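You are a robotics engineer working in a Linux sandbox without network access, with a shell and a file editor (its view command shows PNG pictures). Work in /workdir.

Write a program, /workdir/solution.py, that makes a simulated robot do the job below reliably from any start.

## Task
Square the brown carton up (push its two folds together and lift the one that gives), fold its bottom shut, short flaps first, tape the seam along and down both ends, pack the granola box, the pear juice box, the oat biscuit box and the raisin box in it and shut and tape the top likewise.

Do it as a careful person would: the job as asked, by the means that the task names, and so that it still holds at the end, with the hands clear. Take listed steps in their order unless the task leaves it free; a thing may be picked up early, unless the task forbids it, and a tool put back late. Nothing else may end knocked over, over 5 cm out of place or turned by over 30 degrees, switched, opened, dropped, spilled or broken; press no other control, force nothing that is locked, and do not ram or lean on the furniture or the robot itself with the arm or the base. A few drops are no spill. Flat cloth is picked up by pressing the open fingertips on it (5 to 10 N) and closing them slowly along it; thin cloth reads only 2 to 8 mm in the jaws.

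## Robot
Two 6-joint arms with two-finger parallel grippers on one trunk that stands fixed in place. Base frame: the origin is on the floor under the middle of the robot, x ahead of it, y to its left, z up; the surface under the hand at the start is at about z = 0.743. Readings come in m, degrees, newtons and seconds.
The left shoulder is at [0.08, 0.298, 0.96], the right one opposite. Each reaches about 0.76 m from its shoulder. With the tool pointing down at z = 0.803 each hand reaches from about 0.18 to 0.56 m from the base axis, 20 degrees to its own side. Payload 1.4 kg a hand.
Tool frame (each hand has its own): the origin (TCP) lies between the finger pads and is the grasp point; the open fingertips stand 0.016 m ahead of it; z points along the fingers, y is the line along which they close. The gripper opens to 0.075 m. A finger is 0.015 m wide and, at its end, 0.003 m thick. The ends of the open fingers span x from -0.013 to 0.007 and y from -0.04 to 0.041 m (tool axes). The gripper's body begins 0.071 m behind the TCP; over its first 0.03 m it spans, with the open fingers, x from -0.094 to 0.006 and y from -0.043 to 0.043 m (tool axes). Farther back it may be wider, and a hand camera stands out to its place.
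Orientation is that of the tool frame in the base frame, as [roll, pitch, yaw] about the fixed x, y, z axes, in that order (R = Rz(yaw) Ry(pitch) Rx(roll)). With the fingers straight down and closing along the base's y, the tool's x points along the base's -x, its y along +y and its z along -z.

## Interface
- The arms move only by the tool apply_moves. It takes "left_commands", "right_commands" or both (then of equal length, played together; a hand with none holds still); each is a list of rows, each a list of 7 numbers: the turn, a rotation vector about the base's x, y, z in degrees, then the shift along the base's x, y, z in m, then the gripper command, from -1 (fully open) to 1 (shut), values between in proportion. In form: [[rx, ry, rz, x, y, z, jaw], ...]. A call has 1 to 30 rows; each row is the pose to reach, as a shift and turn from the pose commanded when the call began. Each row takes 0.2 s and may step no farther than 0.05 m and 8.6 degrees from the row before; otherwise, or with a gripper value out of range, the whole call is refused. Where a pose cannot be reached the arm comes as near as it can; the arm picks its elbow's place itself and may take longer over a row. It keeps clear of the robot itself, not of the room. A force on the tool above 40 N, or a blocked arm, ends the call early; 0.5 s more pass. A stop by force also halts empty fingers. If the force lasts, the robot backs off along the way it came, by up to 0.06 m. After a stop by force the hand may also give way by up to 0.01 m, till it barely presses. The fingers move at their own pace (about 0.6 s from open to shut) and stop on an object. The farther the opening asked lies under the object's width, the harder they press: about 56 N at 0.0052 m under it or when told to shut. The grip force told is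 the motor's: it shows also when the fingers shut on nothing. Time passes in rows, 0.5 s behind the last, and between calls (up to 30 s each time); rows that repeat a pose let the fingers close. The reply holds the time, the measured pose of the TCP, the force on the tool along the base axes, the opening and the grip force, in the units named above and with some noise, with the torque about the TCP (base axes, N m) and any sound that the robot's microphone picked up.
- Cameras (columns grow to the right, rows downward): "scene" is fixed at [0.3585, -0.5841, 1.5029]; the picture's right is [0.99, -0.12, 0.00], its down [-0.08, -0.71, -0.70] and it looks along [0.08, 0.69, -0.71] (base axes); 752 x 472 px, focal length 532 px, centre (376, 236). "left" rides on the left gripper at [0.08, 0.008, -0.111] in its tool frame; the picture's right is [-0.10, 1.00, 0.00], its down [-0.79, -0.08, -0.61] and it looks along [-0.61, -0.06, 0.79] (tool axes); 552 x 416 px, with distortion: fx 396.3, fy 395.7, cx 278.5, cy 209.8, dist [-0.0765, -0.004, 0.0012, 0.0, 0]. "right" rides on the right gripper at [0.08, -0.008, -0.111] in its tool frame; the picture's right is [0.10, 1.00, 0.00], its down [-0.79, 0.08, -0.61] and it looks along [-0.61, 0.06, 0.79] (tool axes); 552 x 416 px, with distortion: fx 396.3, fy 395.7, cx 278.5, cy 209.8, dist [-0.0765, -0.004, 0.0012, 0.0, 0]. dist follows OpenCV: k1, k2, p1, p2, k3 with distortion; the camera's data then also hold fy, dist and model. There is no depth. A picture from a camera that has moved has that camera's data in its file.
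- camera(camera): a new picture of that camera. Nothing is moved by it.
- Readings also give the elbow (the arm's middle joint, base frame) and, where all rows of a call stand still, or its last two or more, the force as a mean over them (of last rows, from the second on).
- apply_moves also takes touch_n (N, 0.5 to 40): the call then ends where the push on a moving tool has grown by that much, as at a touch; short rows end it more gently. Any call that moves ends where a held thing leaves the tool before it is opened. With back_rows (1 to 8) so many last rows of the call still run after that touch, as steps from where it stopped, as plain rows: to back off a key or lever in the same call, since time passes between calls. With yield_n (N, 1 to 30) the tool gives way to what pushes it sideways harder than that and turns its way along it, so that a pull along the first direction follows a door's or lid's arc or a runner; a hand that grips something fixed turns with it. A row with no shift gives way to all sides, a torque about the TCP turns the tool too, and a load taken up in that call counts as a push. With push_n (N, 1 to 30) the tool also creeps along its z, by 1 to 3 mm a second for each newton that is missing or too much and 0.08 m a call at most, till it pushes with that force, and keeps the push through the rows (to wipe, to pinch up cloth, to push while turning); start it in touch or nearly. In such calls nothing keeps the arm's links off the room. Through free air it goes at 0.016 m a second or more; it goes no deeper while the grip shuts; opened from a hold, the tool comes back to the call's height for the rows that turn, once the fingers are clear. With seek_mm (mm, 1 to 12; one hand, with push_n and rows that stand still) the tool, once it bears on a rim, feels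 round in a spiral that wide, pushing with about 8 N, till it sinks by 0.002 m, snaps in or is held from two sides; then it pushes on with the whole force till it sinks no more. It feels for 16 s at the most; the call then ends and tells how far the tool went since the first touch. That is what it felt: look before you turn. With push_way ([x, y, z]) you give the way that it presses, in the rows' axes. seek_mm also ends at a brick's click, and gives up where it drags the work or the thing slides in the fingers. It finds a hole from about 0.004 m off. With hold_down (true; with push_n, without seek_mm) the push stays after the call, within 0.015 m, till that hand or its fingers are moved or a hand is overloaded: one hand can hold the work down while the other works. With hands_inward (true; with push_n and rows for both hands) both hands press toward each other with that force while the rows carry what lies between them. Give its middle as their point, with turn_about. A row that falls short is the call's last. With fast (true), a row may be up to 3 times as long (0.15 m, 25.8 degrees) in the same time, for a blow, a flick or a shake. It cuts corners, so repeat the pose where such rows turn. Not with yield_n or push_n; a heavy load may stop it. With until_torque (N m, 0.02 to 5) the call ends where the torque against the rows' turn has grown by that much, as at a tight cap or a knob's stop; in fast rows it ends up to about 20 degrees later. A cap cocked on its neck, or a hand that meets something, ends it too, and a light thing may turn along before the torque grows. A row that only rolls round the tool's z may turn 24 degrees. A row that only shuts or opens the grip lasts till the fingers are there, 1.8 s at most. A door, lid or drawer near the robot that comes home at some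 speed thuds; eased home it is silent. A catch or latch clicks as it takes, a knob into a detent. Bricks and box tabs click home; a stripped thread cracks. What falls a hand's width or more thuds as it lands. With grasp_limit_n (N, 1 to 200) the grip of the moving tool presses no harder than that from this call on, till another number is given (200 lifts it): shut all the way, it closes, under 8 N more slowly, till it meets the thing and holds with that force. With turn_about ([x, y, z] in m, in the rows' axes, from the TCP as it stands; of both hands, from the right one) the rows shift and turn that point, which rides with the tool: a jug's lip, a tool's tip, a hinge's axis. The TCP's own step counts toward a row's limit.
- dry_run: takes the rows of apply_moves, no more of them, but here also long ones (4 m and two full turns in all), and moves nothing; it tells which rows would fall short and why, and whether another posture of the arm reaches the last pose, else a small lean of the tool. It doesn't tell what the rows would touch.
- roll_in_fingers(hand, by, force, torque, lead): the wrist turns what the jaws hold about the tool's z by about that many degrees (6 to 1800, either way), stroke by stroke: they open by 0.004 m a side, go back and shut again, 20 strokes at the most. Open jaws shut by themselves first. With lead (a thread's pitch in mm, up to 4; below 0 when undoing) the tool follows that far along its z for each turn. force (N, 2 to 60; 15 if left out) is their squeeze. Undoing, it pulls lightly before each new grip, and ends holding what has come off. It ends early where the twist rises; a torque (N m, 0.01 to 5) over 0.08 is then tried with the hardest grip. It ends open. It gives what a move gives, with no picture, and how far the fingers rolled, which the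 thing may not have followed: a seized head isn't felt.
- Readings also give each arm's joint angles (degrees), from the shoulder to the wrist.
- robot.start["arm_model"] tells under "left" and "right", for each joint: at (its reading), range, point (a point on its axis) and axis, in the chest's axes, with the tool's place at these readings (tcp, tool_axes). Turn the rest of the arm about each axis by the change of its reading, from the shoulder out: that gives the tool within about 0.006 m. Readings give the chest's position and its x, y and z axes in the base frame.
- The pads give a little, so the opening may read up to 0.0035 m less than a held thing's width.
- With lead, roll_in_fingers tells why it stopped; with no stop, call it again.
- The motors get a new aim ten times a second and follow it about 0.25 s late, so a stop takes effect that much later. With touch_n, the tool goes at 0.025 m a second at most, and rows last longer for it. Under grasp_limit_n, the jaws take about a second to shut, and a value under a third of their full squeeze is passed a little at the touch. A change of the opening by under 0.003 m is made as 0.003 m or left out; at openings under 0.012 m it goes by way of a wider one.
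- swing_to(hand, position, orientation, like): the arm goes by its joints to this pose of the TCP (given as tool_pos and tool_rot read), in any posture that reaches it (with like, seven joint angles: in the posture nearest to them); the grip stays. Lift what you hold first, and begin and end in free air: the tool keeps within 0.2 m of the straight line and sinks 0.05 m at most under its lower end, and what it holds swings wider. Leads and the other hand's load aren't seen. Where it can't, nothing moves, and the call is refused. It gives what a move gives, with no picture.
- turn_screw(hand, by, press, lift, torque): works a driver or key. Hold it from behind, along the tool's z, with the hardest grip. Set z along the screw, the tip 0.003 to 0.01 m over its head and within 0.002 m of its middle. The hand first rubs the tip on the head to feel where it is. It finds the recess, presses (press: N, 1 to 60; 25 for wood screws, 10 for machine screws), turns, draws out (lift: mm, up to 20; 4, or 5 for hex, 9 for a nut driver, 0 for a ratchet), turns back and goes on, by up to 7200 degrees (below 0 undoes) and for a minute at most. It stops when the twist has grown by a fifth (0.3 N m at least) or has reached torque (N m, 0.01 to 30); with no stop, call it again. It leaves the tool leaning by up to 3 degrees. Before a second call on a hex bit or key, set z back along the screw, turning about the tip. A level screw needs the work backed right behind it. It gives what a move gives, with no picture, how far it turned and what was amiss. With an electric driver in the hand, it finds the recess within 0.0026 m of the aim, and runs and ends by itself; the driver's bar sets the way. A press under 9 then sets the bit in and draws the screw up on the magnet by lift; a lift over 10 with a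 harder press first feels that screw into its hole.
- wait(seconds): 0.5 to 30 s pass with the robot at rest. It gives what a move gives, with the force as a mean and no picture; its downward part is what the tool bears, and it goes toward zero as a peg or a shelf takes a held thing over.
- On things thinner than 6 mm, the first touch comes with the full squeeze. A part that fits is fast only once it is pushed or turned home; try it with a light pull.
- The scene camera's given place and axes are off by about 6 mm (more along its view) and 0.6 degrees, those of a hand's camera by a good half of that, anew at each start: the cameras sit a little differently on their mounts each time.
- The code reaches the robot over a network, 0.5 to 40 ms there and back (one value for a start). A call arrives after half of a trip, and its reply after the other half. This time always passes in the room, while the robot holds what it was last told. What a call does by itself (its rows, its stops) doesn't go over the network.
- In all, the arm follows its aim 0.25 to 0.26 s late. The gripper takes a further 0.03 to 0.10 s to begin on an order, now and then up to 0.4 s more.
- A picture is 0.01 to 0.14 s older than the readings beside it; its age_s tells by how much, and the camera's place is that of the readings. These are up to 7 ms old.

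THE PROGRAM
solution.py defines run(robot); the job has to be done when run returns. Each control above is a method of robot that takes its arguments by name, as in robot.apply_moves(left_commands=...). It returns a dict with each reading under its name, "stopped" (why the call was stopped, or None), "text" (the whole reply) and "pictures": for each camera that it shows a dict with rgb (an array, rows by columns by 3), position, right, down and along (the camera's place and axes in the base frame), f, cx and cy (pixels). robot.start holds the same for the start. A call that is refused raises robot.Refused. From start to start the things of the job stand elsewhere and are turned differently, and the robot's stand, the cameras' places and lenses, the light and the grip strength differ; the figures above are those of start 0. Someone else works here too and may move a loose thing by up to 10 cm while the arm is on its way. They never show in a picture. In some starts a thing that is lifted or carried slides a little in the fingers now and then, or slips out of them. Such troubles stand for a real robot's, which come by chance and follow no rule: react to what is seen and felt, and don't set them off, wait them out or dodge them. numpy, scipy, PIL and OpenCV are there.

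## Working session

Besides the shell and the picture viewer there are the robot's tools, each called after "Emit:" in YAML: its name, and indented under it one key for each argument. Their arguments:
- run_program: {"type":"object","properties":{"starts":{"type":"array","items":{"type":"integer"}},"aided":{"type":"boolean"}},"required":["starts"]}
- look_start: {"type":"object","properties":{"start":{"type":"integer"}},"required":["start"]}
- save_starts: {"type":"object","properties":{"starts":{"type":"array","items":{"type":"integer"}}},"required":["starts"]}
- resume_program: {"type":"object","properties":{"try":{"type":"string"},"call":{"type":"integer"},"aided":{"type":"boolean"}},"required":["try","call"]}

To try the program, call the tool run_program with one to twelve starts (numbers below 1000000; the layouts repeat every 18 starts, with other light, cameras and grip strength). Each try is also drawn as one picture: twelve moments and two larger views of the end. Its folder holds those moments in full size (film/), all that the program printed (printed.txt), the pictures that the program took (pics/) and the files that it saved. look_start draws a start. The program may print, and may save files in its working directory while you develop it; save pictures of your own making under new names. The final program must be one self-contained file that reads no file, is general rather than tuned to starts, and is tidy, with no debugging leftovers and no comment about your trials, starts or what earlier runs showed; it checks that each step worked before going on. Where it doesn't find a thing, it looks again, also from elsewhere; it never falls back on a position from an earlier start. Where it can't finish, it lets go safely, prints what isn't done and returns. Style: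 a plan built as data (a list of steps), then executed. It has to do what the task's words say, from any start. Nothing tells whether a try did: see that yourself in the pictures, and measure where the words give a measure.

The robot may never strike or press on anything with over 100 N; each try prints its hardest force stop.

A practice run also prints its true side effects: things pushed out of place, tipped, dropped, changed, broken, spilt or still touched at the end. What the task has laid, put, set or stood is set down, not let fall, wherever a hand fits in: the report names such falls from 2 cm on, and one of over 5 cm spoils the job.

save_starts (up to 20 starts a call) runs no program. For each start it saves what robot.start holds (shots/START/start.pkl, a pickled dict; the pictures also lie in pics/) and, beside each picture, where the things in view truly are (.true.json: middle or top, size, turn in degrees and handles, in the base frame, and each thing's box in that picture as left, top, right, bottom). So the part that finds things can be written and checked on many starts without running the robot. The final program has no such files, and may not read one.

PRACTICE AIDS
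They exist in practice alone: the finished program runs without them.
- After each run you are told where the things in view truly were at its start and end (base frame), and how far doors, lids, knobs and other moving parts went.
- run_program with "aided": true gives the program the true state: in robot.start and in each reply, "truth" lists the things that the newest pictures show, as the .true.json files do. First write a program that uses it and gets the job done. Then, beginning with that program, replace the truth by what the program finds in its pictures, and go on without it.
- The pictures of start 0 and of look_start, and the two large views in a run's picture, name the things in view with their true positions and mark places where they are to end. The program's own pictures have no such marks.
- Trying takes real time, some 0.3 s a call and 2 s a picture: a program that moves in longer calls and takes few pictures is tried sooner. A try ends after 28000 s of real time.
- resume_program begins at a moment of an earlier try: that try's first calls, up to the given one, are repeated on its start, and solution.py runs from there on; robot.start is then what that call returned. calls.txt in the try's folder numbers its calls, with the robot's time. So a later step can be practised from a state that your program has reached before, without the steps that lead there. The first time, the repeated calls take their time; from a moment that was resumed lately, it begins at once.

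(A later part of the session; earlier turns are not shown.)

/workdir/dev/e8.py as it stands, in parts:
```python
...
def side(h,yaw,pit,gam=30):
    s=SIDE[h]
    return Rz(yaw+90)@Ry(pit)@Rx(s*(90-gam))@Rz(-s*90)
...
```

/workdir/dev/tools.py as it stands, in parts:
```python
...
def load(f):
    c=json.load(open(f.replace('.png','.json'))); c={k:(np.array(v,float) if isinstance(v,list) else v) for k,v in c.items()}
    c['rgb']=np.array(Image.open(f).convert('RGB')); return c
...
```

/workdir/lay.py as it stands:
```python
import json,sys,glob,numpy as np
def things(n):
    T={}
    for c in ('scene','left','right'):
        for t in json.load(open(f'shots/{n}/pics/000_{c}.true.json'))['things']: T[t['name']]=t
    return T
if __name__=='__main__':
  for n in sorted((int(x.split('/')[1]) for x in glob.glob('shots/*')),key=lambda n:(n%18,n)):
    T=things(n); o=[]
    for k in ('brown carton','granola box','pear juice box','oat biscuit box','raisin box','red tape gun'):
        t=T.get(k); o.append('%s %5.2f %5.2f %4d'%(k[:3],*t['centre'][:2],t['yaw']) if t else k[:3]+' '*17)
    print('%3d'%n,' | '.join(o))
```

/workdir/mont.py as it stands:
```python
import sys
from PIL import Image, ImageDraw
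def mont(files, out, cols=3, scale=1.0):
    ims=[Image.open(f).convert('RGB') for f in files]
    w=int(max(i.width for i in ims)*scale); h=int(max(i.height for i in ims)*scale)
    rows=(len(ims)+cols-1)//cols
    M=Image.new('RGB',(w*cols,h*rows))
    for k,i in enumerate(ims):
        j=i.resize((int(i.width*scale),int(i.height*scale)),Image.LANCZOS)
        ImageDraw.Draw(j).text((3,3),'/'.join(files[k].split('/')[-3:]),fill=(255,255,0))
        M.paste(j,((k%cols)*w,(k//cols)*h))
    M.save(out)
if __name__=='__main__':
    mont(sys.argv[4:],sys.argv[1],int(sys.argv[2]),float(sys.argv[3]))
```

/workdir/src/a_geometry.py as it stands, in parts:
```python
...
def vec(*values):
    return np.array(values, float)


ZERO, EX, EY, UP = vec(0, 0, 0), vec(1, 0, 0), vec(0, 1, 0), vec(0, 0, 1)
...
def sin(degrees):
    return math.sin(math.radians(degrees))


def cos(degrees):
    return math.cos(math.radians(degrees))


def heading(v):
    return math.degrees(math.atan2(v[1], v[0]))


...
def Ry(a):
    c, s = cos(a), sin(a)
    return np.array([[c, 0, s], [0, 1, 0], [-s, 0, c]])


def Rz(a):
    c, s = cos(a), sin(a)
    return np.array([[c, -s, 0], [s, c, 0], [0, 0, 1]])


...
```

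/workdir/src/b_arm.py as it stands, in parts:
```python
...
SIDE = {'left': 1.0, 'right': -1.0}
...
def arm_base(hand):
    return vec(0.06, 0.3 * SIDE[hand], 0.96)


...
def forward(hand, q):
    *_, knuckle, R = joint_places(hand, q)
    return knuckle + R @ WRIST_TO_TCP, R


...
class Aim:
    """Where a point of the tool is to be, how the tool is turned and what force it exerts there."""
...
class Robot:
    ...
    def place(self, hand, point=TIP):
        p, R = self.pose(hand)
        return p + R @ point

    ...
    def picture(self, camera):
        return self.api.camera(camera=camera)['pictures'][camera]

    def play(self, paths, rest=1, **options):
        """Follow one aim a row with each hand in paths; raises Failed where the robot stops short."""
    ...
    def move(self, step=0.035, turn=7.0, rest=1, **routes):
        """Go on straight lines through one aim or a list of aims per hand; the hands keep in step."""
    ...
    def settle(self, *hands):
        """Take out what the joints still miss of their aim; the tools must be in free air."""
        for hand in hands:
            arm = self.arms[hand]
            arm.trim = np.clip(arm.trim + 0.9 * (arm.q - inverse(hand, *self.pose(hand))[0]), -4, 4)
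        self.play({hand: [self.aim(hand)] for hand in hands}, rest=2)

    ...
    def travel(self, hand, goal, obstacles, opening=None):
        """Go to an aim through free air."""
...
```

Emit:
save_starts:
  starts: [50,51,52,53,54,55,56,57,58,59,60,61,62,63,64,65,66,67,68,69]

```text
shots/50: start.pkl, pics/000_scene.true.json, pics/000_right.true.json, pics/000_left.true.json
shots/51: start.pkl, pics/000_scene.true.json, pics/000_right.true.json, pics/000_left.true.json
shots/52: start.pkl, pics/000_scene.true.json, pics/000_right.true.json, pics/000_left.true.json
shots/53: start.pkl, pics/000_scene.true.json, pics/000_right.true.json, pics/000_left.true.json
shots/54: start.pkl, pics/000_scene.true.json, pics/000_right.true.json, pics/000_left.true.json
shots/55: start.pkl, pics/000_scene.true.json, pics/000_right.true.json, pics/000_left.true.json
shots/56: start.pkl, pics/000_scene.true.json, pics/000_right.true.json, pics/000_left.true.json
shots/57: start.pkl, pics/000_scene.true.json, pics/000_right.true.json, pics/000_left.true.json
shots/58: start.pkl, pics/000_scene.true.json, pics/000_right.true.json, pics/000_left.true.json
shots/59: start.pkl, pics/000_scene.true.json, pics/000_right.true.json, pics/000_left.true.json
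shots/60: start.pkl, pics/000_scene.true.json, pics/000_right.true.json, pics/000_left.true.json
shots/61: start.pkl, pics/000_scene.true.json, pics/000_right.true.json, pics/000_left.true.json
shots/62: start.pkl, pics/000_scene.true.json, pics/000_right.true.json, pics/000_left.true.json
shots/63: start.pkl, pics/000_scene.true.json, pics/000_right.true.json, pics/000_left.true.json
shots/64: start.pkl, pics/000_scene.true.json, pics/000_right.true.json, pics/000_left.true.json
shots/65: start.pkl, pics/000_scene.true.json, pics/000_right.true.json, pics/000_left.true.json
shots/66: start.pkl, pics/000_scene.true.json, pics/000_right.true.json, pics/000_left.true.json
shots/67: start.pkl, pics/000_scene.true.json, pics/000_right.true.json, pics/000_left.true.json
shots/68: start.pkl, pics/000_scene.true.json, pics/000_right.true.json, pics/000_left.true.json
shots/69: start.pkl, pics/000_scene.true.json, pics/000_right.true.json, pics/000_left.true.json
```

Emit:
save_starts:
  starts: [70,71,72,73,74,75,76,77,78,79,80,81,82,83,84,85,86,87,88,89]

```text
shots/70: start.pkl, pics/000_scene.true.json, pics/000_right.true.json, pics/000_left.true.json
shots/71: start.pkl, pics/000_scene.true.json, pics/000_right.true.json, pics/000_left.true.json
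shots/72: start.pkl, pics/000_scene.true.json, pics/000_right.true.json, pics/000_left.true.json
shots/73: start.pkl, pics/000_scene.true.json, pics/000_right.true.json, pics/000_left.true.json
shots/74: start.pkl, pics/000_scene.true.json, pics/000_right.true.json, pics/000_left.true.json
shots/75: start.pkl, pics/000_scene.true.json, pics/000_right.true.json, pics/000_left.true.json
shots/76: start.pkl, pics/000_scene.true.json, pics/000_right.true.json, pics/000_left.true.json
shots/77: start.pkl, pics/000_scene.true.json, pics/000_right.true.json, pics/000_left.true.json
shots/78: start.pkl, pics/000_scene.true.json, pics/000_right.true.json, pics/000_left.true.json
shots/79: start.pkl, pics/000_scene.true.json, pics/000_right.true.json, pics/000_left.true.json
shots/80: start.pkl, pics/000_scene.true.json, pics/000_right.true.json, pics/000_left.true.json
shots/81: start.pkl, pics/000_scene.true.json, pics/000_right.true.json, pics/000_left.true.json
shots/82: start.pkl, pics/000_scene.true.json, pics/000_right.true.json, pics/000_left.true.json
shots/83: start.pkl, pics/000_scene.true.json, pics/000_right.true.json, pics/000_left.true.json
shots/84: start.pkl, pics/000_scene.true.json, pics/000_right.true.json, pics/000_left.true.json
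shots/85: start.pkl, pics/000_scene.true.json, pics/000_right.true.json, pics/000_left.true.json
shots/86: start.pkl, pics/000_scene.true.json, pics/000_right.true.json, pics/000_left.true.json
shots/87: start.pkl, pics/000_scene.true.json, pics/000_right.true.json, pics/000_left.true.json
shots/88: start.pkl, pics/000_scene.true.json, pics/000_right.true.json, pics/000_left.true.json
shots/89: start.pkl, pics/000_scene.true.json, pics/000_right.true.json, pics/000_left.true.json
```

Emit:
save_starts:
  starts: [90,91,92,93,94,95,96,97,98,99,100,101,102,103,104,105,106,107,114,132]

```text
shots/90: start.pkl, pics/000_scene.true.json, pics/000_right.true.json, pics/000_left.true.json
shots/91: start.pkl, pics/000_scene.true.json, pics/000_right.true.json, pics/000_left.true.json
shots/92: start.pkl, pics/000_scene.true.json, pics/000_right.true.json, pics/000_left.true.json
shots/93: start.pkl, pics/000_scene.true.json, pics/000_right.true.json, pics/000_left.true.json
shots/94: start.pkl, pics/000_scene.true.json, pics/000_right.true.json, pics/000_left.true.json
shots/95: start.pkl, pics/000_scene.true.json, pics/000_right.true.json, pics/000_left.true.json
shots/96: start.pkl, pics/000_scene.true.json, pics/000_right.true.json, pics/000_left.true.json
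shots/97: start.pkl, pics/000_scene.true.json, pics/000_right.true.json, pics/000_left.true.json
shots/98: start.pkl, pics/000_scene.true.json, pics/000_right.true.json, pics/000_left.true.json
shots/99: start.pkl, pics/000_scene.true.json, pics/000_right.true.json, pics/000_left.true.json
shots/100: start.pkl, pics/000_scene.true.json, pics/000_right.true.json, pics/000_left.true.json
shots/101: start.pkl, pics/000_scene.true.json, pics/000_right.true.json, pics/000_left.true.json
shots/102: start.pkl, pics/000_scene.true.json, pics/000_right.true.json, pics/000_left.true.json
shots/103: start.pkl, pics/000_scene.true.json, pics/000_right.true.json, pics/000_left.true.json
shots/104: start.pkl, pics/000_scene.true.json, pics/000_right.true.json, pics/000_left.true.json
shots/105: start.pkl, pics/000_scene.true.json, pics/000_right.true.json, pics/000_left.true.json
shots/106: start.pkl, pics/000_scene.true.json, pics/000_right.true.json, pics/000_left.true.json
shots/107: start.pkl, pics/000_scene.true.json, pics/000_right.true.json, pics/000_left.true.json
shots/114: start.pkl, pics/000_scene.true.json, pics/000_right.true.json, pics/000_left.true.json
shots/132: start.pkl, pics/000_scene.true.json, pics/000_right.true.json, pics/000_left.true.json
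```

```bash
cd /workdir && cat > /tmp/l2.py <<'EOF'
import sys; sys.path.insert(0,'/workdir')
from lay import *
import math
def R(a): a=math.radians(a); return np.array([[math.cos(a),-math.sin(a)],[math.sin(a),math.cos(a)]])
N=sorted(int(x.split('/')[1]) for x in glob.glob('shots/*'))
for l in range(18):
    S=[n for n in N if n%18==l]; Ts={n:things(n) for n in S}
    ref=next((T for T in Ts.values() if 'brown carton' in T),None); o=[]
    for n in S:
        T=Ts[n]
        if ref is None: ref=dict(T); ref['brown carton']=T['brown carton back wall']
        k=next(k for k in T if 'box' in k and k in ref); d=T[k]['yaw']-ref[k]['yaw']
        c=np.array(T[k]['centre'][:2])+R(d)@(np.array(ref['brown carton']['centre'][:2])-ref[k]['centre'][:2])
        o.append('%3d:%4.2f %5.2f %4d'%(n,*c,(ref['brown carton']['yaw']+d+180)%360-180))
    print('|'.join(o))
EOF
python3 /tmp/l2.py
```

```text
  0:0.38  0.05  -70| 18:0.38  0.05  -70| 36:0.38  0.05  -70| 54:0.38  0.05  -70| 72:0.38  0.05  -70| 90:0.38  0.05  -70
  1:0.52 -0.11 -124| 19:0.39 -0.29 -124| 37:0.52 -0.11 -124| 55:0.39 -0.29 -124| 73:0.39 -0.29 -124| 91:0.39 -0.29 -124
  2:0.47 -0.15 -104| 20:0.47 -0.15 -104| 38:0.47 -0.15 -104| 56:0.47 -0.15 -104| 74:0.47 -0.15 -104| 92:0.52 -0.15 -104
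  3:0.47 -0.28 -100| 21:0.48 -0.18 -100| 39:0.48 -0.18 -100| 57:0.47 -0.28 -100| 75:0.47 -0.28 -100| 93:0.47 -0.28 -100
  4:0.51 -0.28  -80| 22:0.51 -0.28  -80| 40:0.51 -0.28  -80| 58:0.43 -0.16  -80| 76:0.51 -0.28  -80| 94:0.43 -0.16  -80
  5:0.39 -0.09 -101| 23:0.46 -0.26 -101| 41:0.46 -0.26 -101| 59:0.39 -0.09 -101| 77:0.39 -0.09 -101| 95:0.39 -0.09 -101
  6:0.40 -0.09  -83| 24:0.65 -0.03    7| 42:0.40 -0.09  -83| 60:0.40 -0.09  -83| 78:0.65 -0.03    7| 96:0.40 -0.09  -83|114:0.40 -0.09  -83|132:0.65 -0.03    7
  7:0.42  0.11  -27| 25:0.37 -0.22  -72| 43:0.37 -0.22  -72| 61:0.37 -0.22  -72| 79:0.37 -0.22  -72| 97:0.42  0.11  -27
  8:0.52 -0.12  -95| 26:0.52 -0.12  -95| 44:0.52 -0.12  -95| 62:0.52 -0.12  -95| 80:0.52 -0.12  -95| 98:0.52 -0.12  -95
  9:0.36 -0.07    9| 27:0.36 -0.07    9| 45:0.36 -0.07    9| 63:0.36 -0.07    9| 81:0.36 -0.07    9| 99:0.36 -0.07    9
 10:0.36 -0.28  -94| 28:0.36 -0.28  -94| 46:0.36 -0.28  -94| 64:0.36 -0.28  -94| 82:0.36 -0.28  -94|100:0.36 -0.28  -94
 11:0.35 -0.13 -149| 29:0.49 -0.12 -104| 47:0.49 -0.12 -104| 65:0.49 -0.12 -104| 83:0.35 -0.13 -149|101:0.35 -0.13 -149
 12:0.49 -0.04  -62| 30:0.49 -0.04  -62| 48:0.49 -0.04  -62| 66:0.49 -0.04  -62| 84:0.49 -0.04  -62|102:0.49 -0.04  -62
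 13:0.49 -0.17 -110| 31:0.49 -0.17 -110| 49:0.49 -0.17 -110| 67:0.49 -0.17 -110| 85:0.49 -0.17 -110|103:0.49 -0.17 -110
 14:0.41 -0.13 -104| 32:0.41 -0.13 -104| 50:0.41 -0.13 -104| 68:0.41 -0.13 -104| 86:0.41 -0.13 -104|104:0.41 -0.13 -104
 15:0.41 -0.29 -107| 33:0.41 -0.29 -107| 51:0.41 -0.29 -107| 69:0.41 -0.29 -107| 87:0.41 -0.29 -107|105:0.41 -0.29 -107
 16:0.39 -0.25 -106| 34:0.39 -0.25 -106| 52:0.39 -0.25 -106| 70:0.39 -0.25 -106| 88:0.39 -0.25 -106|106:0.36 -0.15 -106
 17:0.45 -0.09  -69| 35:0.45 -0.09  -69| 53:0.45 -0.09  -69| 71:0.45 -0.09  -69| 89:0.38 -0.22 -114|107:0.45 -0.09  -69
```

```bash
cd /workdir
python3 -c "
import json
d=json.load(open('shots/14/pics/000_left.true.json'))
print({k:v for k,v in d.items() if k!='things'})
for t in d['things'][:7]: print(t)
print(open('shots/14/pics/000_left.json').read()[:900])
import pickle
s=pickle.load(open('shots/14/start.pkl','rb')); print(s.keys()); print({k:(v if k!='rgb' else v.shape) for k,v in s['pictures']['scene'].items()})
"
```

```text
{'time_s': 0.0}
{'name': 'brown carton', 'centre': [0.406, -0.132, 0.732], 'size': [0.24, 0.101, 0.004], 'yaw': -104.0, 'tilt': 0, 'foot_top_z': [0.731, 0.734]}
{'name': 'granola box', 'centre': [0.365, 0.134, 0.749], 'size': [0.095, 0.055, 0.036], 'yaw': 25.0, 'tilt': 0, 'foot_top_z': [0.731, 0.767]}
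{'name': 'brown carton inside', 'top': [0.362, -0.121, 0.819], 'size': [0.228, 0.158], 'yaw': -104.0}
{'name': 'pear juice box', 'centre': [0.308, 0.313, 0.749], 'size': [0.09, 0.05, 0.036], 'yaw': 147.0, 'tilt': 0, 'foot_top_z': [0.731, 0.767], 'box': [-9, 1, 46, 136]}
{'name': 'oat biscuit box', 'centre': [0.606, 0.206, 0.746], 'size': [0.1, 0.052, 0.03], 'yaw': 83.0, 'tilt': 0, 'foot_top_z': [0.731, 0.761], 'box': [-9, 285, 63, 332]}
{'name': 'raisin box', 'centre': [0.521, 0.278, 0.743], 'size': [0.07, 0.048, 0.024], 'yaw': 93.0, 'tilt': 0, 'foot_top_z': [0.731, 0.755], 'box': [15, 233, 95, 282]}
{'name': 'brown carton left bottom flap', 'centre': [0.327, -0.076, 0.739], 'handles': [[0.287, -0.094, 0.74]], 'moves': 'turns', 'axis': [-0.25, -0.97, 0.03], 'pivot': [0.369, -0.087, 0.739], 'now': 0.0, 'shut_open': [90.0, 0.0]}
{"position": [0.2262, 0.5509, 1.0579], "right": [0.0896, 0.996, 0.0071], "down": [0.7839, -0.0749, 0.6163], "along": [0.6144, -0.0497, -0.7874], "f": 396.3, "cx": 278.5, "cy": 209.8, "fy": 395.7, "dist": [-0.0765, -0.004, 0.0012, 0.0, 0], "model": "radial", "age_s": 0.026}
dict_keys(['stopped', 'text', 'time_s', 'left_tool_pos', 'left_tool_rot', 'left_wrist_force', 'left_torque', 'left_opening', 'left_grip_force', 'left_joint angles', 'left_elbow', 'right_tool_pos', 'right_tool_rot', 'right_wrist_force', 'right_torque', 'right_opening', 'right_grip_force', 'right_joint angles', 'right_elbow', 'chest position', 'chest axes', 'pictures', 'arm_model'])
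{'position': array([ 0.1229, -0.7735,  1.4079]), 'right': array([ 0.8986, -0.4387,  0.    ]), 'down': array([-0.2732, -0.5595, -0.7825]), 'along': array([ 0.3433,  0.7032, -0.6226]), 'f': 568.0, 'cx': 376.0, 'cy': 236.0, 'age_s': 0.099, 'rgb': (472, 752, 3)}
```

```bash
cd /workdir && cat > dev/g1.py <<'EOF'
def slant(az,el,roll): return Rz(az)@Ry(90+el)@Rz(roll)
def joints(b,**goal):
    n=max(math.ceil(np.max(np.abs(q-b.arms[h].q)/vec(5,6,7,7,7,8))) for h,q in goal.items())
    b.play({h:[Aim(*forward(h,b.arms[h].q+(q-b.arms[h].q)*(k+1)/n),point=ZERO) for k in range(n)] for h,q in goal.items()},rest=3)
def main(b):
    for h in SIDE: b.arms[h].opening=0
    joints(b,**{h:vec(b.arms[h].q[0]*0.5,-8,103,85,0,0) for h in SIDE})
    for l,r in ((30,45),(0,15),(-30,-20),(-60,-55)):
        joints(b,left=vec(l,-8,103,85,0,0),right=vec(r,-8,103,85,0,0)); b.picture('left'); b.picture('right')
    joints(b,left=vec(-42,-10,75,85,0,0),right=vec(32,-10,75,85,0,0)); b.picture('left'); b.picture('right'); b.picture('scene')
    t=b.api.T['brown carton back wall']; p=vec(*t['centre']); zt=next(t['foot_top_z'][0] for n,t in b.api.T.items() if 'box' in n)
    X=vec(*b.api.T['brown carton left wall']['centre'])-p; p=p+X*0.3
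    az=heading(p-arm_base('right')); a=Aim(vec(p[0],p[1],0.80),slant(az,70,0))
    b.travel('right',a,[]); b.settle('right'); o=[]
    for z in (0.77,0.745,0.735,0.72,0.705):
        b.move(right=Aim(vec(p[0],p[1],z),a.R),step=0.005,rest=2); o.append(round((b.place('right')[2]-zt)*1000,1))
    print('table',zt,o)
EOF
python3 mk.py g1 0
```

```text
kinematics ok
```

Emit:
run_program:
  starts: [0,19,92,3]
  aided: true

```text
start 0: the program ran to its end; ended at 30 s after 24 calls; force stops 0; side effects: bp carton back is still touched; picture: runs/043_start0/film.png
truly, at the start (base frame, m): brown carton middle [0.381, 0.049, 0.745], turned -70.0 degrees; granola box middle [0.296, 0.315, 0.761], turned -62.0 degrees; brown carton inside top [0.339, 0.034, 0.831], turned -70.0 degrees; pear juice box middle [0.433, 0.293, 0.761], turned -133.0 degrees; oat biscuit box middle [0.577, 0.228, 0.758], turned -107.0 degrees; raisin box middle [0.52, 0.382, 0.755], turned -83.0 degrees; brown carton front bottom flap middle [0.293, 0.017, 0.745], turned to 0.0 degrees (shut 90.0, open 0.0); brown carton left bottom flap middle [0.284, 0.051, 0.752], turned to 0.0 degrees (shut 90.0, open 0.0); brown carton left wall middle [0.369, 0.082, 0.752], turned to 2.0 degrees (shut 90.0, open 0.0); brown carton back bottom flap middle [0.351, -0.143, 0.754], turned to 0.0 degrees (shut 90.0, open 0.0); brown carton right bottom flap middle [0.367, -0.174, 0.748], turned to -0.0 degrees (shut 90.0, open 0.0); brown carton back wall middle [0.439, -0.11, 0.754], turned to 178.0 degrees (shut 90.0, open 0.0); brown carton right wall middle [0.451, -0.144, 0.748], turned to 2.0 degrees (shut 90.0, open 0.0); brown carton left top flap middle [0.453, 0.113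, 0.752], turned to 0.0 degrees (shut 90.0, open 0.0); brown carton front top flap middle [0.469, 0.081, 0.745], turned to 0.0 degrees (shut 90.0, open 0.0); brown carton back top flap middle [0.527, -0.078, 0.754], turned to 0.0 degrees (shut 90.0, open 0.0)
truly, at the end (base frame, m): brown carton middle [0.381, 0.05, 0.745], turned -70.0 degrees; granola box middle [0.296, 0.315, 0.761], turned -62.0 degrees; brown carton inside top [0.339, 0.034, 0.831], turned -70.0 degrees; pear juice box middle [0.433, 0.293, 0.761], turned -133.0 degrees; oat biscuit box middle [0.577, 0.228, 0.758], turned -107.0 degrees; raisin box middle [0.52, 0.382, 0.755], turned -83.0 degrees; brown carton back wall middle [0.44, -0.11, 0.754], turned to 178.0 degrees (shut 90.0, open 0.0); brown carton right wall middle [0.452, -0.143, 0.748], turned to 2.0 degrees (shut 90.0, open 0.0); brown carton back bottom flap middle [0.352, -0.142, 0.754], turned to 0.0 degrees (shut 90.0, open 0.0); brown carton back top flap middle [0.528, -0.078, 0.754], turned to 0.0 degrees (shut 90.0, open 0.0); brown carton right bottom flap middle [0.368, -0.174, 0.748], turned to -0.0 degrees (shut 90.0, open 0.0); brown carton right top flap middle [0.536, -0.112, 0.748], turned to -0.0 degrees (shut 90.0, open 0.0); brown carton front bottom flap middle [0.293, 0.017, 0.745], turned to 0.0 degrees (shut 90.0, open 0.0); brown carton left wall middle [0.369, 0.083, 0.751], turned to 2.0 degrees (shut 90.0, open 0.0); brown carton front top flap middle [0.469, 0.082, 0.745], turned to 0.0 degrees (shut 90.0, open 0.0); brown carton left bottom flap middle [0.285, 0.051, 0.751], turned to 0.0 degrees (shut 90.0, open 0.0)
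truly, parts that move: brown carton front bottom flap turns from 90 (shut) to 0 (open) degrees: 0 at the start, 0 to 0 on the way, 0 at the end; brown carton left bottom flap turns from 90 (shut) to 0 (open) degrees: 0 at the start, 0 to 0 on the way, 0 at the end; brown carton left wall turns from 90 (shut) to 0 (open) degrees: 2 at the start, 2 to 2 on the way, 2 at the end; brown carton back bottom flap turns from 90 (shut) to 0 (open) degrees: 0 at the start, 0 to 0 on the way, 0 at the end; brown carton right bottom flap turns from 90 (shut) to 0 (open) degrees: -0 at the start, -0 to -0 on the way, -0 at the end; brown carton back wall turns from 90 (shut) to 0 (open) degrees: 178 at the start, 178 to 178 on the way, 178 at the end; brown carton right wall turns from 90 (shut) to 0 (open) degrees: 2 at the start, 2 to 2 on the way, 2 at the end; brown carton left top flap turns from 90 (shut) to 0 (open) degrees: 0 at the start, 0 to 0 on the way, 0 at the end

start 19: the program ran to its end; ended at 30 s after 25 calls; force stops 1, the hardest at 70 N; side effects: bp carton back is still touched; picture: runs/043_start19/film.png
truly, at the start (base frame, m): brown carton middle [0.386, -0.292, 0.746], turned -124.0 degrees; granola box middle [0.249, -0.106, 0.762], turned 20.0 degrees; brown carton inside top [0.349, -0.267, 0.832], turned -124.0 degrees; pear juice box middle [0.316, 0.097, 0.762], turned 77.0 degrees; oat biscuit box middle [0.469, -0.095, 0.759], turned 1.0 degrees; raisin box middle [0.493, 0.137, 0.756], turned 176.0 degrees; brown carton left bottom flap middle [0.331, -0.213, 0.753], turned to 0.0 degrees (shut 90.0, open 0.0); brown carton front bottom flap middle [0.308, -0.24, 0.746], turned to 0.0 degrees (shut 90.0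, open 0.0); brown carton left wall middle [0.406, -0.263, 0.753], turned to 2.0 degrees (shut 90.0, open 0.0); brown carton back bottom flap middle [0.213, -0.381, 0.756], turned to 0.0 degrees (shut 90.0, open 0.0); brown carton back wall middle [0.291, -0.433, 0.756], turned to 178.0 degrees (shut 90.0, open 0.0); brown carton left top flap middle [0.48, -0.313, 0.753], turned to 0.0 degrees (shut 90.0, open 0.0); brown carton front top flap middle [0.464, -0.345, 0.746], turned to 0.0 degrees (shut 90.0, open 0.0); brown carton back top flap middle [0.369, -0.486, 0.756], turned to 0.0 degrees (shut 90.0, open 0.0); leaflet middle [0.676, -0.353, 0.877], turned -96.0 degrees
truly, at the end (base frame, m): brown carton middle [0.387, -0.292, 0.746], turned -124.0 degrees; granola box middle [0.249, -0.106, 0.762], turned 20.0 degrees; brown carton inside top [0.35, -0.267, 0.832], turned -124.0 degrees; pear juice box middle [0.316, 0.097, 0.762], turned 77.0 degrees; oat biscuit box middle [0.469, -0.095, 0.759], turned 1.0 degrees; raisin box middle [0.493, 0.137, 0.756], turned 176.0 degrees; brown carton back wall middle [0.293, -0.433, 0.756], turned to 178.0 degrees (shut 90.0, open 0.0); brown carton back bottom flap middle [0.215, -0.381, 0.756], turned to -0.0 degrees (shut 90.0, open 0.0); brown carton back top flap middle [0.371, -0.485, 0.756], turned to -0.0 degrees (shut 90.0, open 0.0); brown carton right bottom flap middle [0.199, -0.412, 0.749], turned to 0.0 degrees (shut 90.0, open 0.0); brown carton front bottom flap middle [0.309, -0.24, 0.746], turned to 0.0 degrees (shut 90.0, open 0.0); brown carton left wall middle [0.407, -0.263, 0.753], turned to 2.0 degrees (shut 90.0, open 0.0); brown carton front top flap middle [0.465, -0.344, 0.746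], turned to 0.0 degrees (shut 90.0, open 0.0); brown carton left bottom flap middle [0.332, -0.213, 0.753], turned to 0.0 degrees (shut 90.0, open 0.0); brown carton left top flap middle [0.482, -0.313, 0.753], turned to 0.0 degrees (shut 90.0, open 0.0); red tape gun middle [0.291, -0.7, 0.773], turned 2.0 degrees
truly, parts that move: brown carton left bottom flap turns from 90 (shut) to 0 (open) degrees: 0 at the start, 0 to 0 on the way, 0 at the end; brown carton front bottom flap turns from 90 (shut) to 0 (open) degrees: 0 at the start, 0 to 0 on the way, 0 at the end; brown carton left wall turns from 90 (shut) to 0 (open) degrees: 2 at the start, 2 to 2 on the way, 2 at the end; brown carton back bottom flap turns from 90 (shut) to 0 (open) degrees: 0 at the start, 0 to 0 on the way, -0 at the end; brown carton back wall turns from 90 (shut) to 0 (open) degrees: 178 at the start, 178 to 178 on the way, 178 at the end; brown carton left top flap turns from 90 (shut) to 0 (open) degrees: 0 at the start, 0 to 0 on the way, 0 at the end; brown carton front top flap turns from 90 (shut) to 0 (open) degrees: 0 at the start, 0 to 0 on the way, 0 at the end; brown carton back top flap turns from 90 (shut) to 0 (open) degrees: 0 at the start, 0 to 0 on the way, -0 at the end

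start 92: the program ran to its end; ended at 31 s after 24 calls; force stops 0; side effects: bp carton back is still touched; picture: runs/043_start92/film.png
truly, at the start (base frame, m): brown carton middle [0.521, -0.155, 0.751], turned -104.0 degrees; granola box middle [0.525, 0.086, 0.767], turned 45.0 degrees; brown carton inside top [0.478, -0.144, 0.837], turned -104.0 degrees; pear juice box middle [0.515, 0.224, 0.767], turned -29.0 degrees; oat biscuit box middle [0.678, 0.029, 0.764], turned 21.0 degrees; raisin box middle [0.666, 0.144, 0.761], turned 98.0 degrees; brown carton front bottom flap middle [0.43, -0.132, 0.751], turned to 0.0 degrees (shut 90.0, open 0.0); brown carton left bottom flap middle [0.442, -0.099, 0.758], turned to 0.0 degrees (shut 90.0, open 0.0); brown carton back bottom flap middle [0.39, -0.297, 0.76], turned to 0.0 degrees (shut 90.0, open 0.0); brown carton right bottom flap middle [0.385, -0.332, 0.754], turned to -0.0 degrees (shut 90.0, open 0.0); brown carton left wall middle [0.53, -0.12, 0.758], turned to 2.0 degrees (shut 90.0, open 0.0); brown carton back wall middle [0.481, -0.32, 0.76], turned to 178.0 degrees (shut 90.0, open 0.0); brown carton right wall middle [0.473, -0.354, 0.754], turned to 2.0 degrees (shut 90.0, open 0.0); brown carton left top flap middle [0.617, -0.142, 0.758], turned to 0.0 degrees (shut 90.0, open 0.0); brown carton front top flap middle [0.612, -0.177, 0.751], turned to 0.0 degrees (shut 90.0, open 0.0); brown carton back top flap middle [0.572, -0.342, 0.76], turned to 0.0 degrees (shut 90.0, open 0.0)
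truly, at the end (base frame, m): brown carton middle [0.522, -0.154, 0.751], turned -104.0 degrees; granola box middle [0.525, 0.086, 0.767], turned 45.0 degrees; brown carton inside top [0.479, -0.144, 0.837], turned -104.0 degrees; pear juice box middle [0.515, 0.224, 0.767], turned -29.0 degrees; oat biscuit box middle [0.678, 0.029, 0.764], turned 21.0 degrees; raisin box middle [0.666, 0.144, 0.761], turned 98.0 degrees; brown carton back wall middle [0.482, -0.319, 0.76], turned to 178.0 degrees (shut 90.0, open 0.0); brown carton right wall middle [0.473, -0.354, 0.754], turned to 2.0 degrees (shut 90.0, open 0.0); brown carton back bottom flap middle [0.391, -0.297, 0.76], turned to 0.0 degrees (shut 90.0, open 0.0); brown carton back top flap middle [0.573, -0.342, 0.76], turned to 0.0 degrees (shut 90.0, open 0.0); brown carton right bottom flap middle [0.386, -0.332, 0.754], turned to -0.0 degrees (shut 90.0, open 0.0); brown carton right top flap middle [0.561, -0.375, 0.754], turned to -0.0 degrees (shut 90.0, open 0.0); brown carton front bottom flap middle [0.431, -0.132, 0.751], turned to 0.0 degrees (shut 90.0, open 0.0); brown carton left wall middle [0.53, -0.12, 0.757], turned to 2.0 degrees (shut 90.0, open 0.0); brown carton front top flap middle [0.613, -0.177, 0.751], turned to 0.0 degrees (shut 90.0, open 0.0); brown carton left bottom flap middle [0.443, -0.099, 0.757], turned to 0.0 degrees (shut 90.0, open 0.0)
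truly, parts that move: brown carton front bottom flap turns from 90 (shut) to 0 (open) degrees: 0 at the start, 0 to 0 on the way, 0 at the end; brown carton left bottom flap turns from 90 (shut) to 0 (open) degrees: 0 at the start, 0 to 0 on the way, 0 at the end; brown carton back bottom flap turns from 90 (shut) to 0 (open) degrees: 0 at the start, 0 to 0 on the way, 0 at the end; brown carton right bottom flap turns from 90 (shut) to 0 (open) degrees: -0 at the start, -0 to -0 on the way, -0 at the end; brown carton left wall turns from 90 (shut) to 0 (open) degrees: 2 at the start, 2 to 2 on the way, 2 at the end; brown carton back wall turns from 90 (shut) to 0 (open) degrees: 178 at the start, 178 to 178 on the way, 178 at the end; brown carton right wall turns from 90 (shut) to 0 (open) degrees: 2 at the start, 2 to 2 on the way, 2 at the end; brown carton left top flap turns from 90 (shut) to 0 (open) degrees: 0 at the start, 0 to 0 on the way, 0 at the end

start 3: the program ran to its end; ended at 31 s after 24 calls; force stops 0; side effects: bp carton back is still touched; picture: runs/043_start3/film.png
truly, at the start (base frame, m): brown carton middle [0.467, -0.284, 0.746], turned -100.0 degrees; granola box middle [0.412, -0.008, 0.762], turned 172.0 degrees; brown carton inside top [0.423, -0.276, 0.832], turned -100.0 degrees; pear juice box middle [0.474, 0.119, 0.762], turned -103.0 degrees; oat biscuit box middle [0.646, -0.093, 0.759], turned 170.0 degrees; raisin box middle [0.539, -0.097, 0.756], turned -91.0 degrees; brown carton left bottom flap middle [0.384, -0.234, 0.753], turned to 0.0 degrees (shut 90.0, open 0.0); brown carton front bottom flap middle [0.374, -0.268, 0.746], turned to 0.0 degrees (shut 90.0, open 0.0); brown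 carton left wall middle [0.473, -0.249, 0.753], turned to 2.0 degrees (shut 90.0, open 0.0); brown carton back bottom flap middle [0.345, -0.435, 0.755], turned to 0.0 degrees (shut 90.0, open 0.0); brown carton right bottom flap middle [0.343, -0.471, 0.749], turned to -0.0 degrees (shut 90.0, open 0.0); brown carton back wall middle [0.438, -0.451, 0.755], turned to 178.0 degrees (shut 90.0, open 0.0); brown carton left top flap middle [0.561, -0.265, 0.753], turned to 0.0 degrees (shut 90.0, open 0.0); brown carton front top flap middle [0.559, -0.3, 0.746], turned to 0.0 degrees (shut 90.0, open 0.0); brown carton right wall middle [0.431, -0.486, 0.749], turned to 2.0 degrees (shut 90.0, open 0.0); brown carton back top flap middle [0.53, -0.468, 0.755], turned to 0.0 degrees (shut 90.0, open 0.0)
truly, at the end (base frame, m): brown carton middle [0.467, -0.284, 0.746], turned -100.0 degrees; granola box middle [0.412, -0.008, 0.762], turned 172.0 degrees; brown carton inside top [0.423, -0.277, 0.832], turned -100.0 degrees; pear juice box middle [0.474, 0.119, 0.762], turned -103.0 degrees; oat biscuit box middle [0.646, -0.093, 0.759], turned 170.0 degrees; raisin box middle [0.539, -0.097, 0.756], turned -91.0 degrees; brown carton back wall middle [0.438, -0.452, 0.755], turned to 178.0 degrees (shut 90.0, open 0.0); brown carton right wall middle [0.432, -0.486, 0.749], turned to 2.0 degrees (shut 90.0, open 0.0); brown carton back bottom flap middle [0.346, -0.436, 0.755], turned to 0.0 degrees (shut 90.0, open 0.0); brown carton back top flap middle [0.531, -0.468, 0.755], turned to 0.0 degrees (shut 90.0, open 0.0); brown carton right bottom flap middle [0.344, -0.471, 0.749], turned to -0.0 degrees (shut 90.0, open 0.0); brown carton right top flap middle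 [0.521, -0.502, 0.749], turned to -0.0 degrees (shut 90.0, open 0.0); brown carton front bottom flap middle [0.375, -0.268, 0.746], turned to 0.0 degrees (shut 90.0, open 0.0); brown carton left wall middle [0.473, -0.25, 0.752], turned to 2.0 degrees (shut 90.0, open 0.0); brown carton front top flap middle [0.56, -0.3, 0.746], turned to 0.0 degrees (shut 90.0, open 0.0); brown carton left bottom flap middle [0.385, -0.234, 0.752], turned to 0.0 degrees (shut 90.0, open 0.0)
truly, parts that move: brown carton left bottom flap turns from 90 (shut) to 0 (open) degrees: 0 at the start, 0 to 0 on the way, 0 at the end; brown carton front bottom flap turns from 90 (shut) to 0 (open) degrees: 0 at the start, 0 to 0 on the way, 0 at the end; brown carton left wall turns from 90 (shut) to 0 (open) degrees: 2 at the start, 2 to 2 on the way, 2 at the end; brown carton back bottom flap turns from 90 (shut) to 0 (open) degrees: 0 at the start, 0 to 0 on the way, 0 at the end; brown carton right bottom flap turns from 90 (shut) to 0 (open) degrees: -0 at the start, -0 to -0 on the way, -0 at the end; brown carton back wall turns from 90 (shut) to 0 (open) degrees: 178 at the start, 178 to 178 on the way, 178 at the end; brown carton left top flap turns from 90 (shut) to 0 (open) degrees: 0 at the start, 0 to 0 on the way, 0 at the end; brown carton front top flap turns from 90 (shut) to 0 (open) degrees: 0 at the start, 0 to 0 on the way, 0 at the end
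```

```bash
cd /workdir && for d in runs/043*; do echo $d; cut -c1-400 $d/out.txt; done; ls runs/043_start19/pics; tail -8 runs/043_start19/calls.txt | cut -c1-250; python3 mont.py v/a.png 4 0.7 $(ls runs/043_start19/pics/*png | grep -v /000)
```

```text
runs/043_start0
table 0.743 [np.float64(28.6), np.float64(16.0), np.float64(15.6), np.float64(14.7), np.float64(10.5)]
== mark end 29.9
runs/043_start19
   !! apply_moves ['stopped in row 2 (right hand): the force on the tool passed its limit at 70 N (the readings are from after the stop); the commanded pose is now the measured one']
  File "solution.py", line 416, in run
    try: main(b)
         ~~~~^^^
  File "solution.py", line 436, in main
    b.move(right=Aim(vec(p[0],p[1],z),a.R),step=0.005,rest=2); o.append(round((b.place('right')[2]-zt)*1000,1))
    ~~~~~~^^^^^^^^^^^^^^^^^^^^^^^^^^^^^^^^^^^^^^^^^^^^^^^^^^^
  File "solution.py", line 299, in move
    self.play(paths, rest)
    ~~~~~~~~~^^^^^^^^^^^^^
  File "solution.py", line 277, in play
    raise Failed(f'the arms stopped short: {reason}')
<run_path>.Failed: the arms stopped short: stopped in row 2 (right hand): the force on the tool passed its limit at 70 N (the readings are from after the stop); the commanded pose is now the measured one

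== mark end 29.5
runs/043_start3
table 0.744 [np.float64(25.8), np.float64(12.4), np.float64(12.0), np.float64(11.2), np.float64(7.0)]
== mark end 31.0
runs/043_start92
table 0.749 [np.float64(24.7), np.float64(11.6), np.float64(11.1), np.float64(10.4), np.float64(6.1)]
== mark end 31.0
000_left.json
000_left.png
000_right.json
000_right.png
000_scene.json
000_scene.png
003_left.json
003_left.png
004_right.json
004_right.png
007_left.json
007_left.png
008_right.json
008_right.png
010_left.json
010_left.png
011_right.json
011_right.png
014_left.json
014_left.png
015_right.json
015_right.png
017_left.json
017_left.png
018_right.json
018_right.png
019_scene.json
019_scene.png
18 20.7 s apply_moves
19 21.8 s apply_moves
20 23.9 s apply_moves
21 25.8 s apply_moves
22 27.1 s apply_moves
23 28.1 s apply_moves
24 28.8 s swing_to
25 29.5 s swing_to
```

View /workdir/v/a.png

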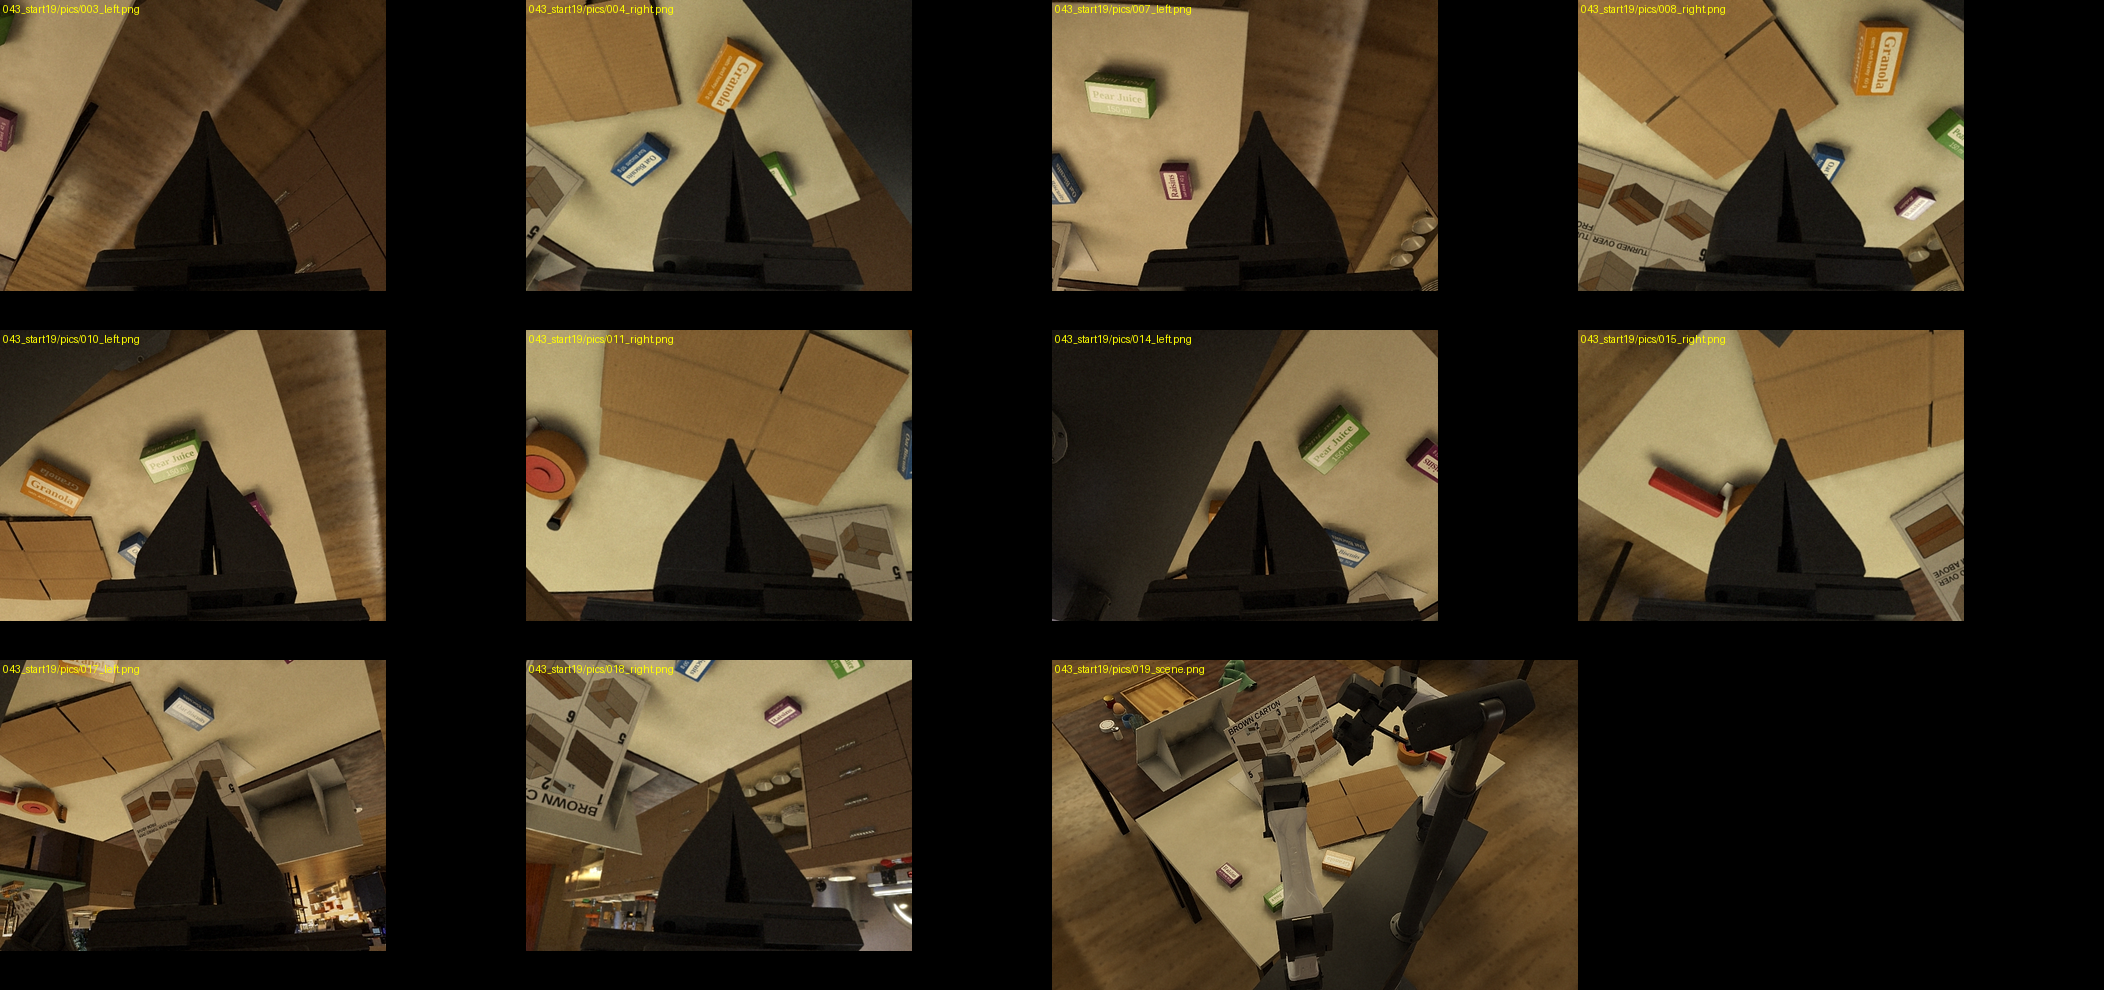

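```bash
cd /workdir && cat > dev/vt.py <<'EOF'
# offline vision tools on top of src
import sys,json,glob,pickle,os
exec(''.join(open(f).read() for f in sorted(glob.glob('/workdir/src/[a-y]_*.py'))))
from PIL import Image
np.set_printoptions(precision=3,suppress=True,linewidth=170)
def load(f):
    c=json.load(open(f.replace('.png','.json'))); c={k:(np.array(v,float) if isinstance(v,list) else v) for k,v in c.items()}
    c['rgb']=np.array(Image.open(f).convert('RGB')); c['file']=f; c['name']=f.split('_')[-1][:-4]; return c
def pics(d):
    F=[f for f in sorted(glob.glob(d+'/pics/*png'),key=lambda f:int(os.path.basename(f).split('_')[0])) if '/000_' not in f]; L=pickle.load(open(d+'/pics.pkl','rb'))
    F=F[-len(L):]
    return [(f,)+tuple(l) for f,l in zip(F,L)]
def proj(cam,P):
    P=np.asarray(P,float)-cam['position']; z=P@cam['along']; x=P@cam['right']/z; y=P@cam['down']/z
    if 'dist' in cam:
        k1,k2,p1,p2,k3=cam['dist']; r=np.minimum(x*x+y*y,2.5); g=1+k1*r+k2*r*r
        x,y=x*g+2*p1*x*y+p2*(r+2*x*x), y*g+p1*(r+2*y*y)+2*p2*x*y
    return np.stack([cam['cx']+cam['f']*x,cam['cy']+cam.get('fy',cam['f'])*y],-1)
def save(a,f='/workdir/v/a.png'): Image.fromarray(np.ascontiguousarray(a).astype(np.uint8)).save(f)
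def grid(ims,cols,scale=1,f='/workdir/v/a.png'):
    ims=[cv2.resize(np.ascontiguousarray(i).astype(np.uint8),None,fx=scale,fy=scale,interpolation=cv2.INTER_AREA) for i in ims]
    h=max(i.shape[0] for i in ims); w=max(i.shape[1] for i in ims); M=np.zeros((h*-(-len(ims)//cols),w*cols,3),np.uint8)
    for k,i in enumerate(ims): M[k//cols*h:k//cols*h+i.shape[0],k%cols*w:k%cols*w+i.shape[1]]=i if i.ndim==3 else i[...,None]
    save(M,f)
def corners(t): return vec(*t['centre'])+(np.array([(a,b,c) for a in(-.5,.5) for b in(-.5,.5) for c in(-.5,.5)])*t['size'])@Rz(t['yaw']).T
EOF
cat > /tmp/e.py <<'EOF'
exec(open('/workdir/dev/vt.py').read())
for d in sorted(glob.glob('runs/043*')):
    print(d)
    for f,cam,t,T in pics(d):
        c=load(f); o=[]
        for n,x in T.items():
            if n.endswith('box') and 'box' in x:
                p=proj(c,corners(x)); b=np.r_[p.min(0),p.max(0)]
                if b.min()>0 and b[2]<552: e=np.array(x['box'])-b; o.append('(%3d,%3d):%4.0f%4.0f'%(*(b[:2]+b[2:])/2,*(e[:2]+e[2:])/2))
        print('  ',cam[0],*o)
EOF
python3 /tmp/e.py | grep -v '^   .$'
```

```text
runs/043_start0
runs/043_start19
runs/043_start3
runs/043_start92
```

```bash
cd /workdir && cat > /tmp/e.py <<'EOF'
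exec(open('/workdir/dev/vt.py').read())
f,cam,t,T=pics('runs/043_start19')[3]; print(T['granola box'])
for n in range(0,108,5):
    for cam in ('left','right','scene'):
        f=f'shots/{n}/pics/000_{cam}.png'; c=load(f); o=[]
        for x in json.load(open(f[:-3]+'true.json'))['things']:
            if x['name'].endswith('box') and 'box' in x:
                p=proj(c,corners(x)); b=np.r_[p.min(0),p.max(0)]
                if b.min()>0 and b[2]<552: e=np.array(x['box'])-b; o.append('(%3d,%3d):%3.0f%4.0f'%(*(b[:2]+b[2:])/2,*(e[:2]+e[2:])/2))
        if o and cam!='scene': print(n,cam[0],*o)
EOF
python3 /tmp/e.py
```

```text
{'name': 'granola box', 'centre': [0.249, -0.106, 0.762], 'size': [0.095, 0.055, 0.036], 'yaw': 20.0, 'tilt': 0, 'foot_top_z': [0.744, 0.78]}
0 l (312,165):-11  -0 (268,262):-15  -2 (388,218):-25   3
5 l ( 74,256):  2   1
5 r (488,140): 16  39
10 l (183,143):  8   1 (381, 45):  2  -9 (430,157):  8 -15 (386,264): -9 -13
15 r (497,220):-13  -8 (443,173):-11  -7
20 l ( 95,239): 22  -4
25 l ( 59,214):  6 -14
25 r (474,207):  5  -4 (397,346):-23  -4
30 l (350,251): -4   6 (240,195): 10   7
30 r (507,229):-11 -17
35 l (116,148):  1   7 (108,248):-10   4
35 r (463,223): 27   0
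40 r (486,199):  8  -2 (401,287):-32   7
45 l (254,141): -7  11 (419,189): -8  10
50 l ( 59,260): -1  -3
50 r (481,290): 36   2
55 l ( 71,248):  5  16
55 r (493,237):  5  -7
60 l (263,199):  0  -1 (218,100): -8  -0 (428,192): 11 -15 (308, 69): -5  -5
60 r (431,231): 17 -17 (446,139):  9 -13
65 l (358,274):-11  14 (184, 58): -7  11 (281,288):-12  13 (330, 97):-10  13
65 r (503,316): 39  25
70 l ( 58,234): -1   3
70 r (477,182): 19  11 (465,303): 42  11
75 r (376,302): -9  -6 (392,248): 15 -18
80 r (410,235): 21 -18 (493,233):  4   4
85 l (443,252):-56  19 (220,186):-12  13 (405, 83):-17   8
85 r (473,169):  4  14
90 l ( 80,161): -5 -13 (105,258):-19 -19 ( 98,328):-43 -27 (191,296):  7  -8
90 r (415,311):-53   3
95 l (171,102): -2  -2 (353,149):  0  -7 (241,287):  6  -1 (359,227): -4  -5
100 r (436, 92): 15 -12 (515,234): 20 -12
105 r (485,180): -7 -12 (469,279):  0 -32
```

```bash
cd /workdir && cat >> dev/vt.py <<'EOF'
def line(im,c,a,b,col=(255,0,255),n=8):
    P=np.linspace(a,b,n)
    if ((P-c['position'])@c['along']).min()<0.03: return
    cv2.polylines(im,[np.round((proj(c,P)-0.5)*8).astype(np.int32)],False,col,1,cv2.LINE_AA,3)
def draw_box(im,c,t,col=(255,0,255)):
    C=corners(t)
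    for i in range(8):
        for k in (1,2,4):
            if not i&k: line(im,c,C[i],C[i+k],col)
EOF
cat > /tmp/e.py <<'EOF'
exec(open('/workdir/dev/vt.py').read())
ims=[]
for d in sorted(glob.glob('runs/043*')):
    P=pics(d); T={}
    for p in P: T.update(p[3])
    for i in (4,1,3):
        c=load(P[i][0]); im=c['rgb'].copy()
        for n,x in T.items():
            if n.endswith('box') or n=='leaflet': draw_box(im,c,x)
        x=dict(T['brown carton']); x['centre']=vec(*x['centre'])+Rz(x['yaw'])@vec(0.085,0,0.004); x['size']=[.41,.27,.012]; draw_box(im,c,x,(0,255,255))
        ims.append(im[:340])
grid(ims,3,1)
EOF
python3 /tmp/e.py
```

```text
(no output)
```

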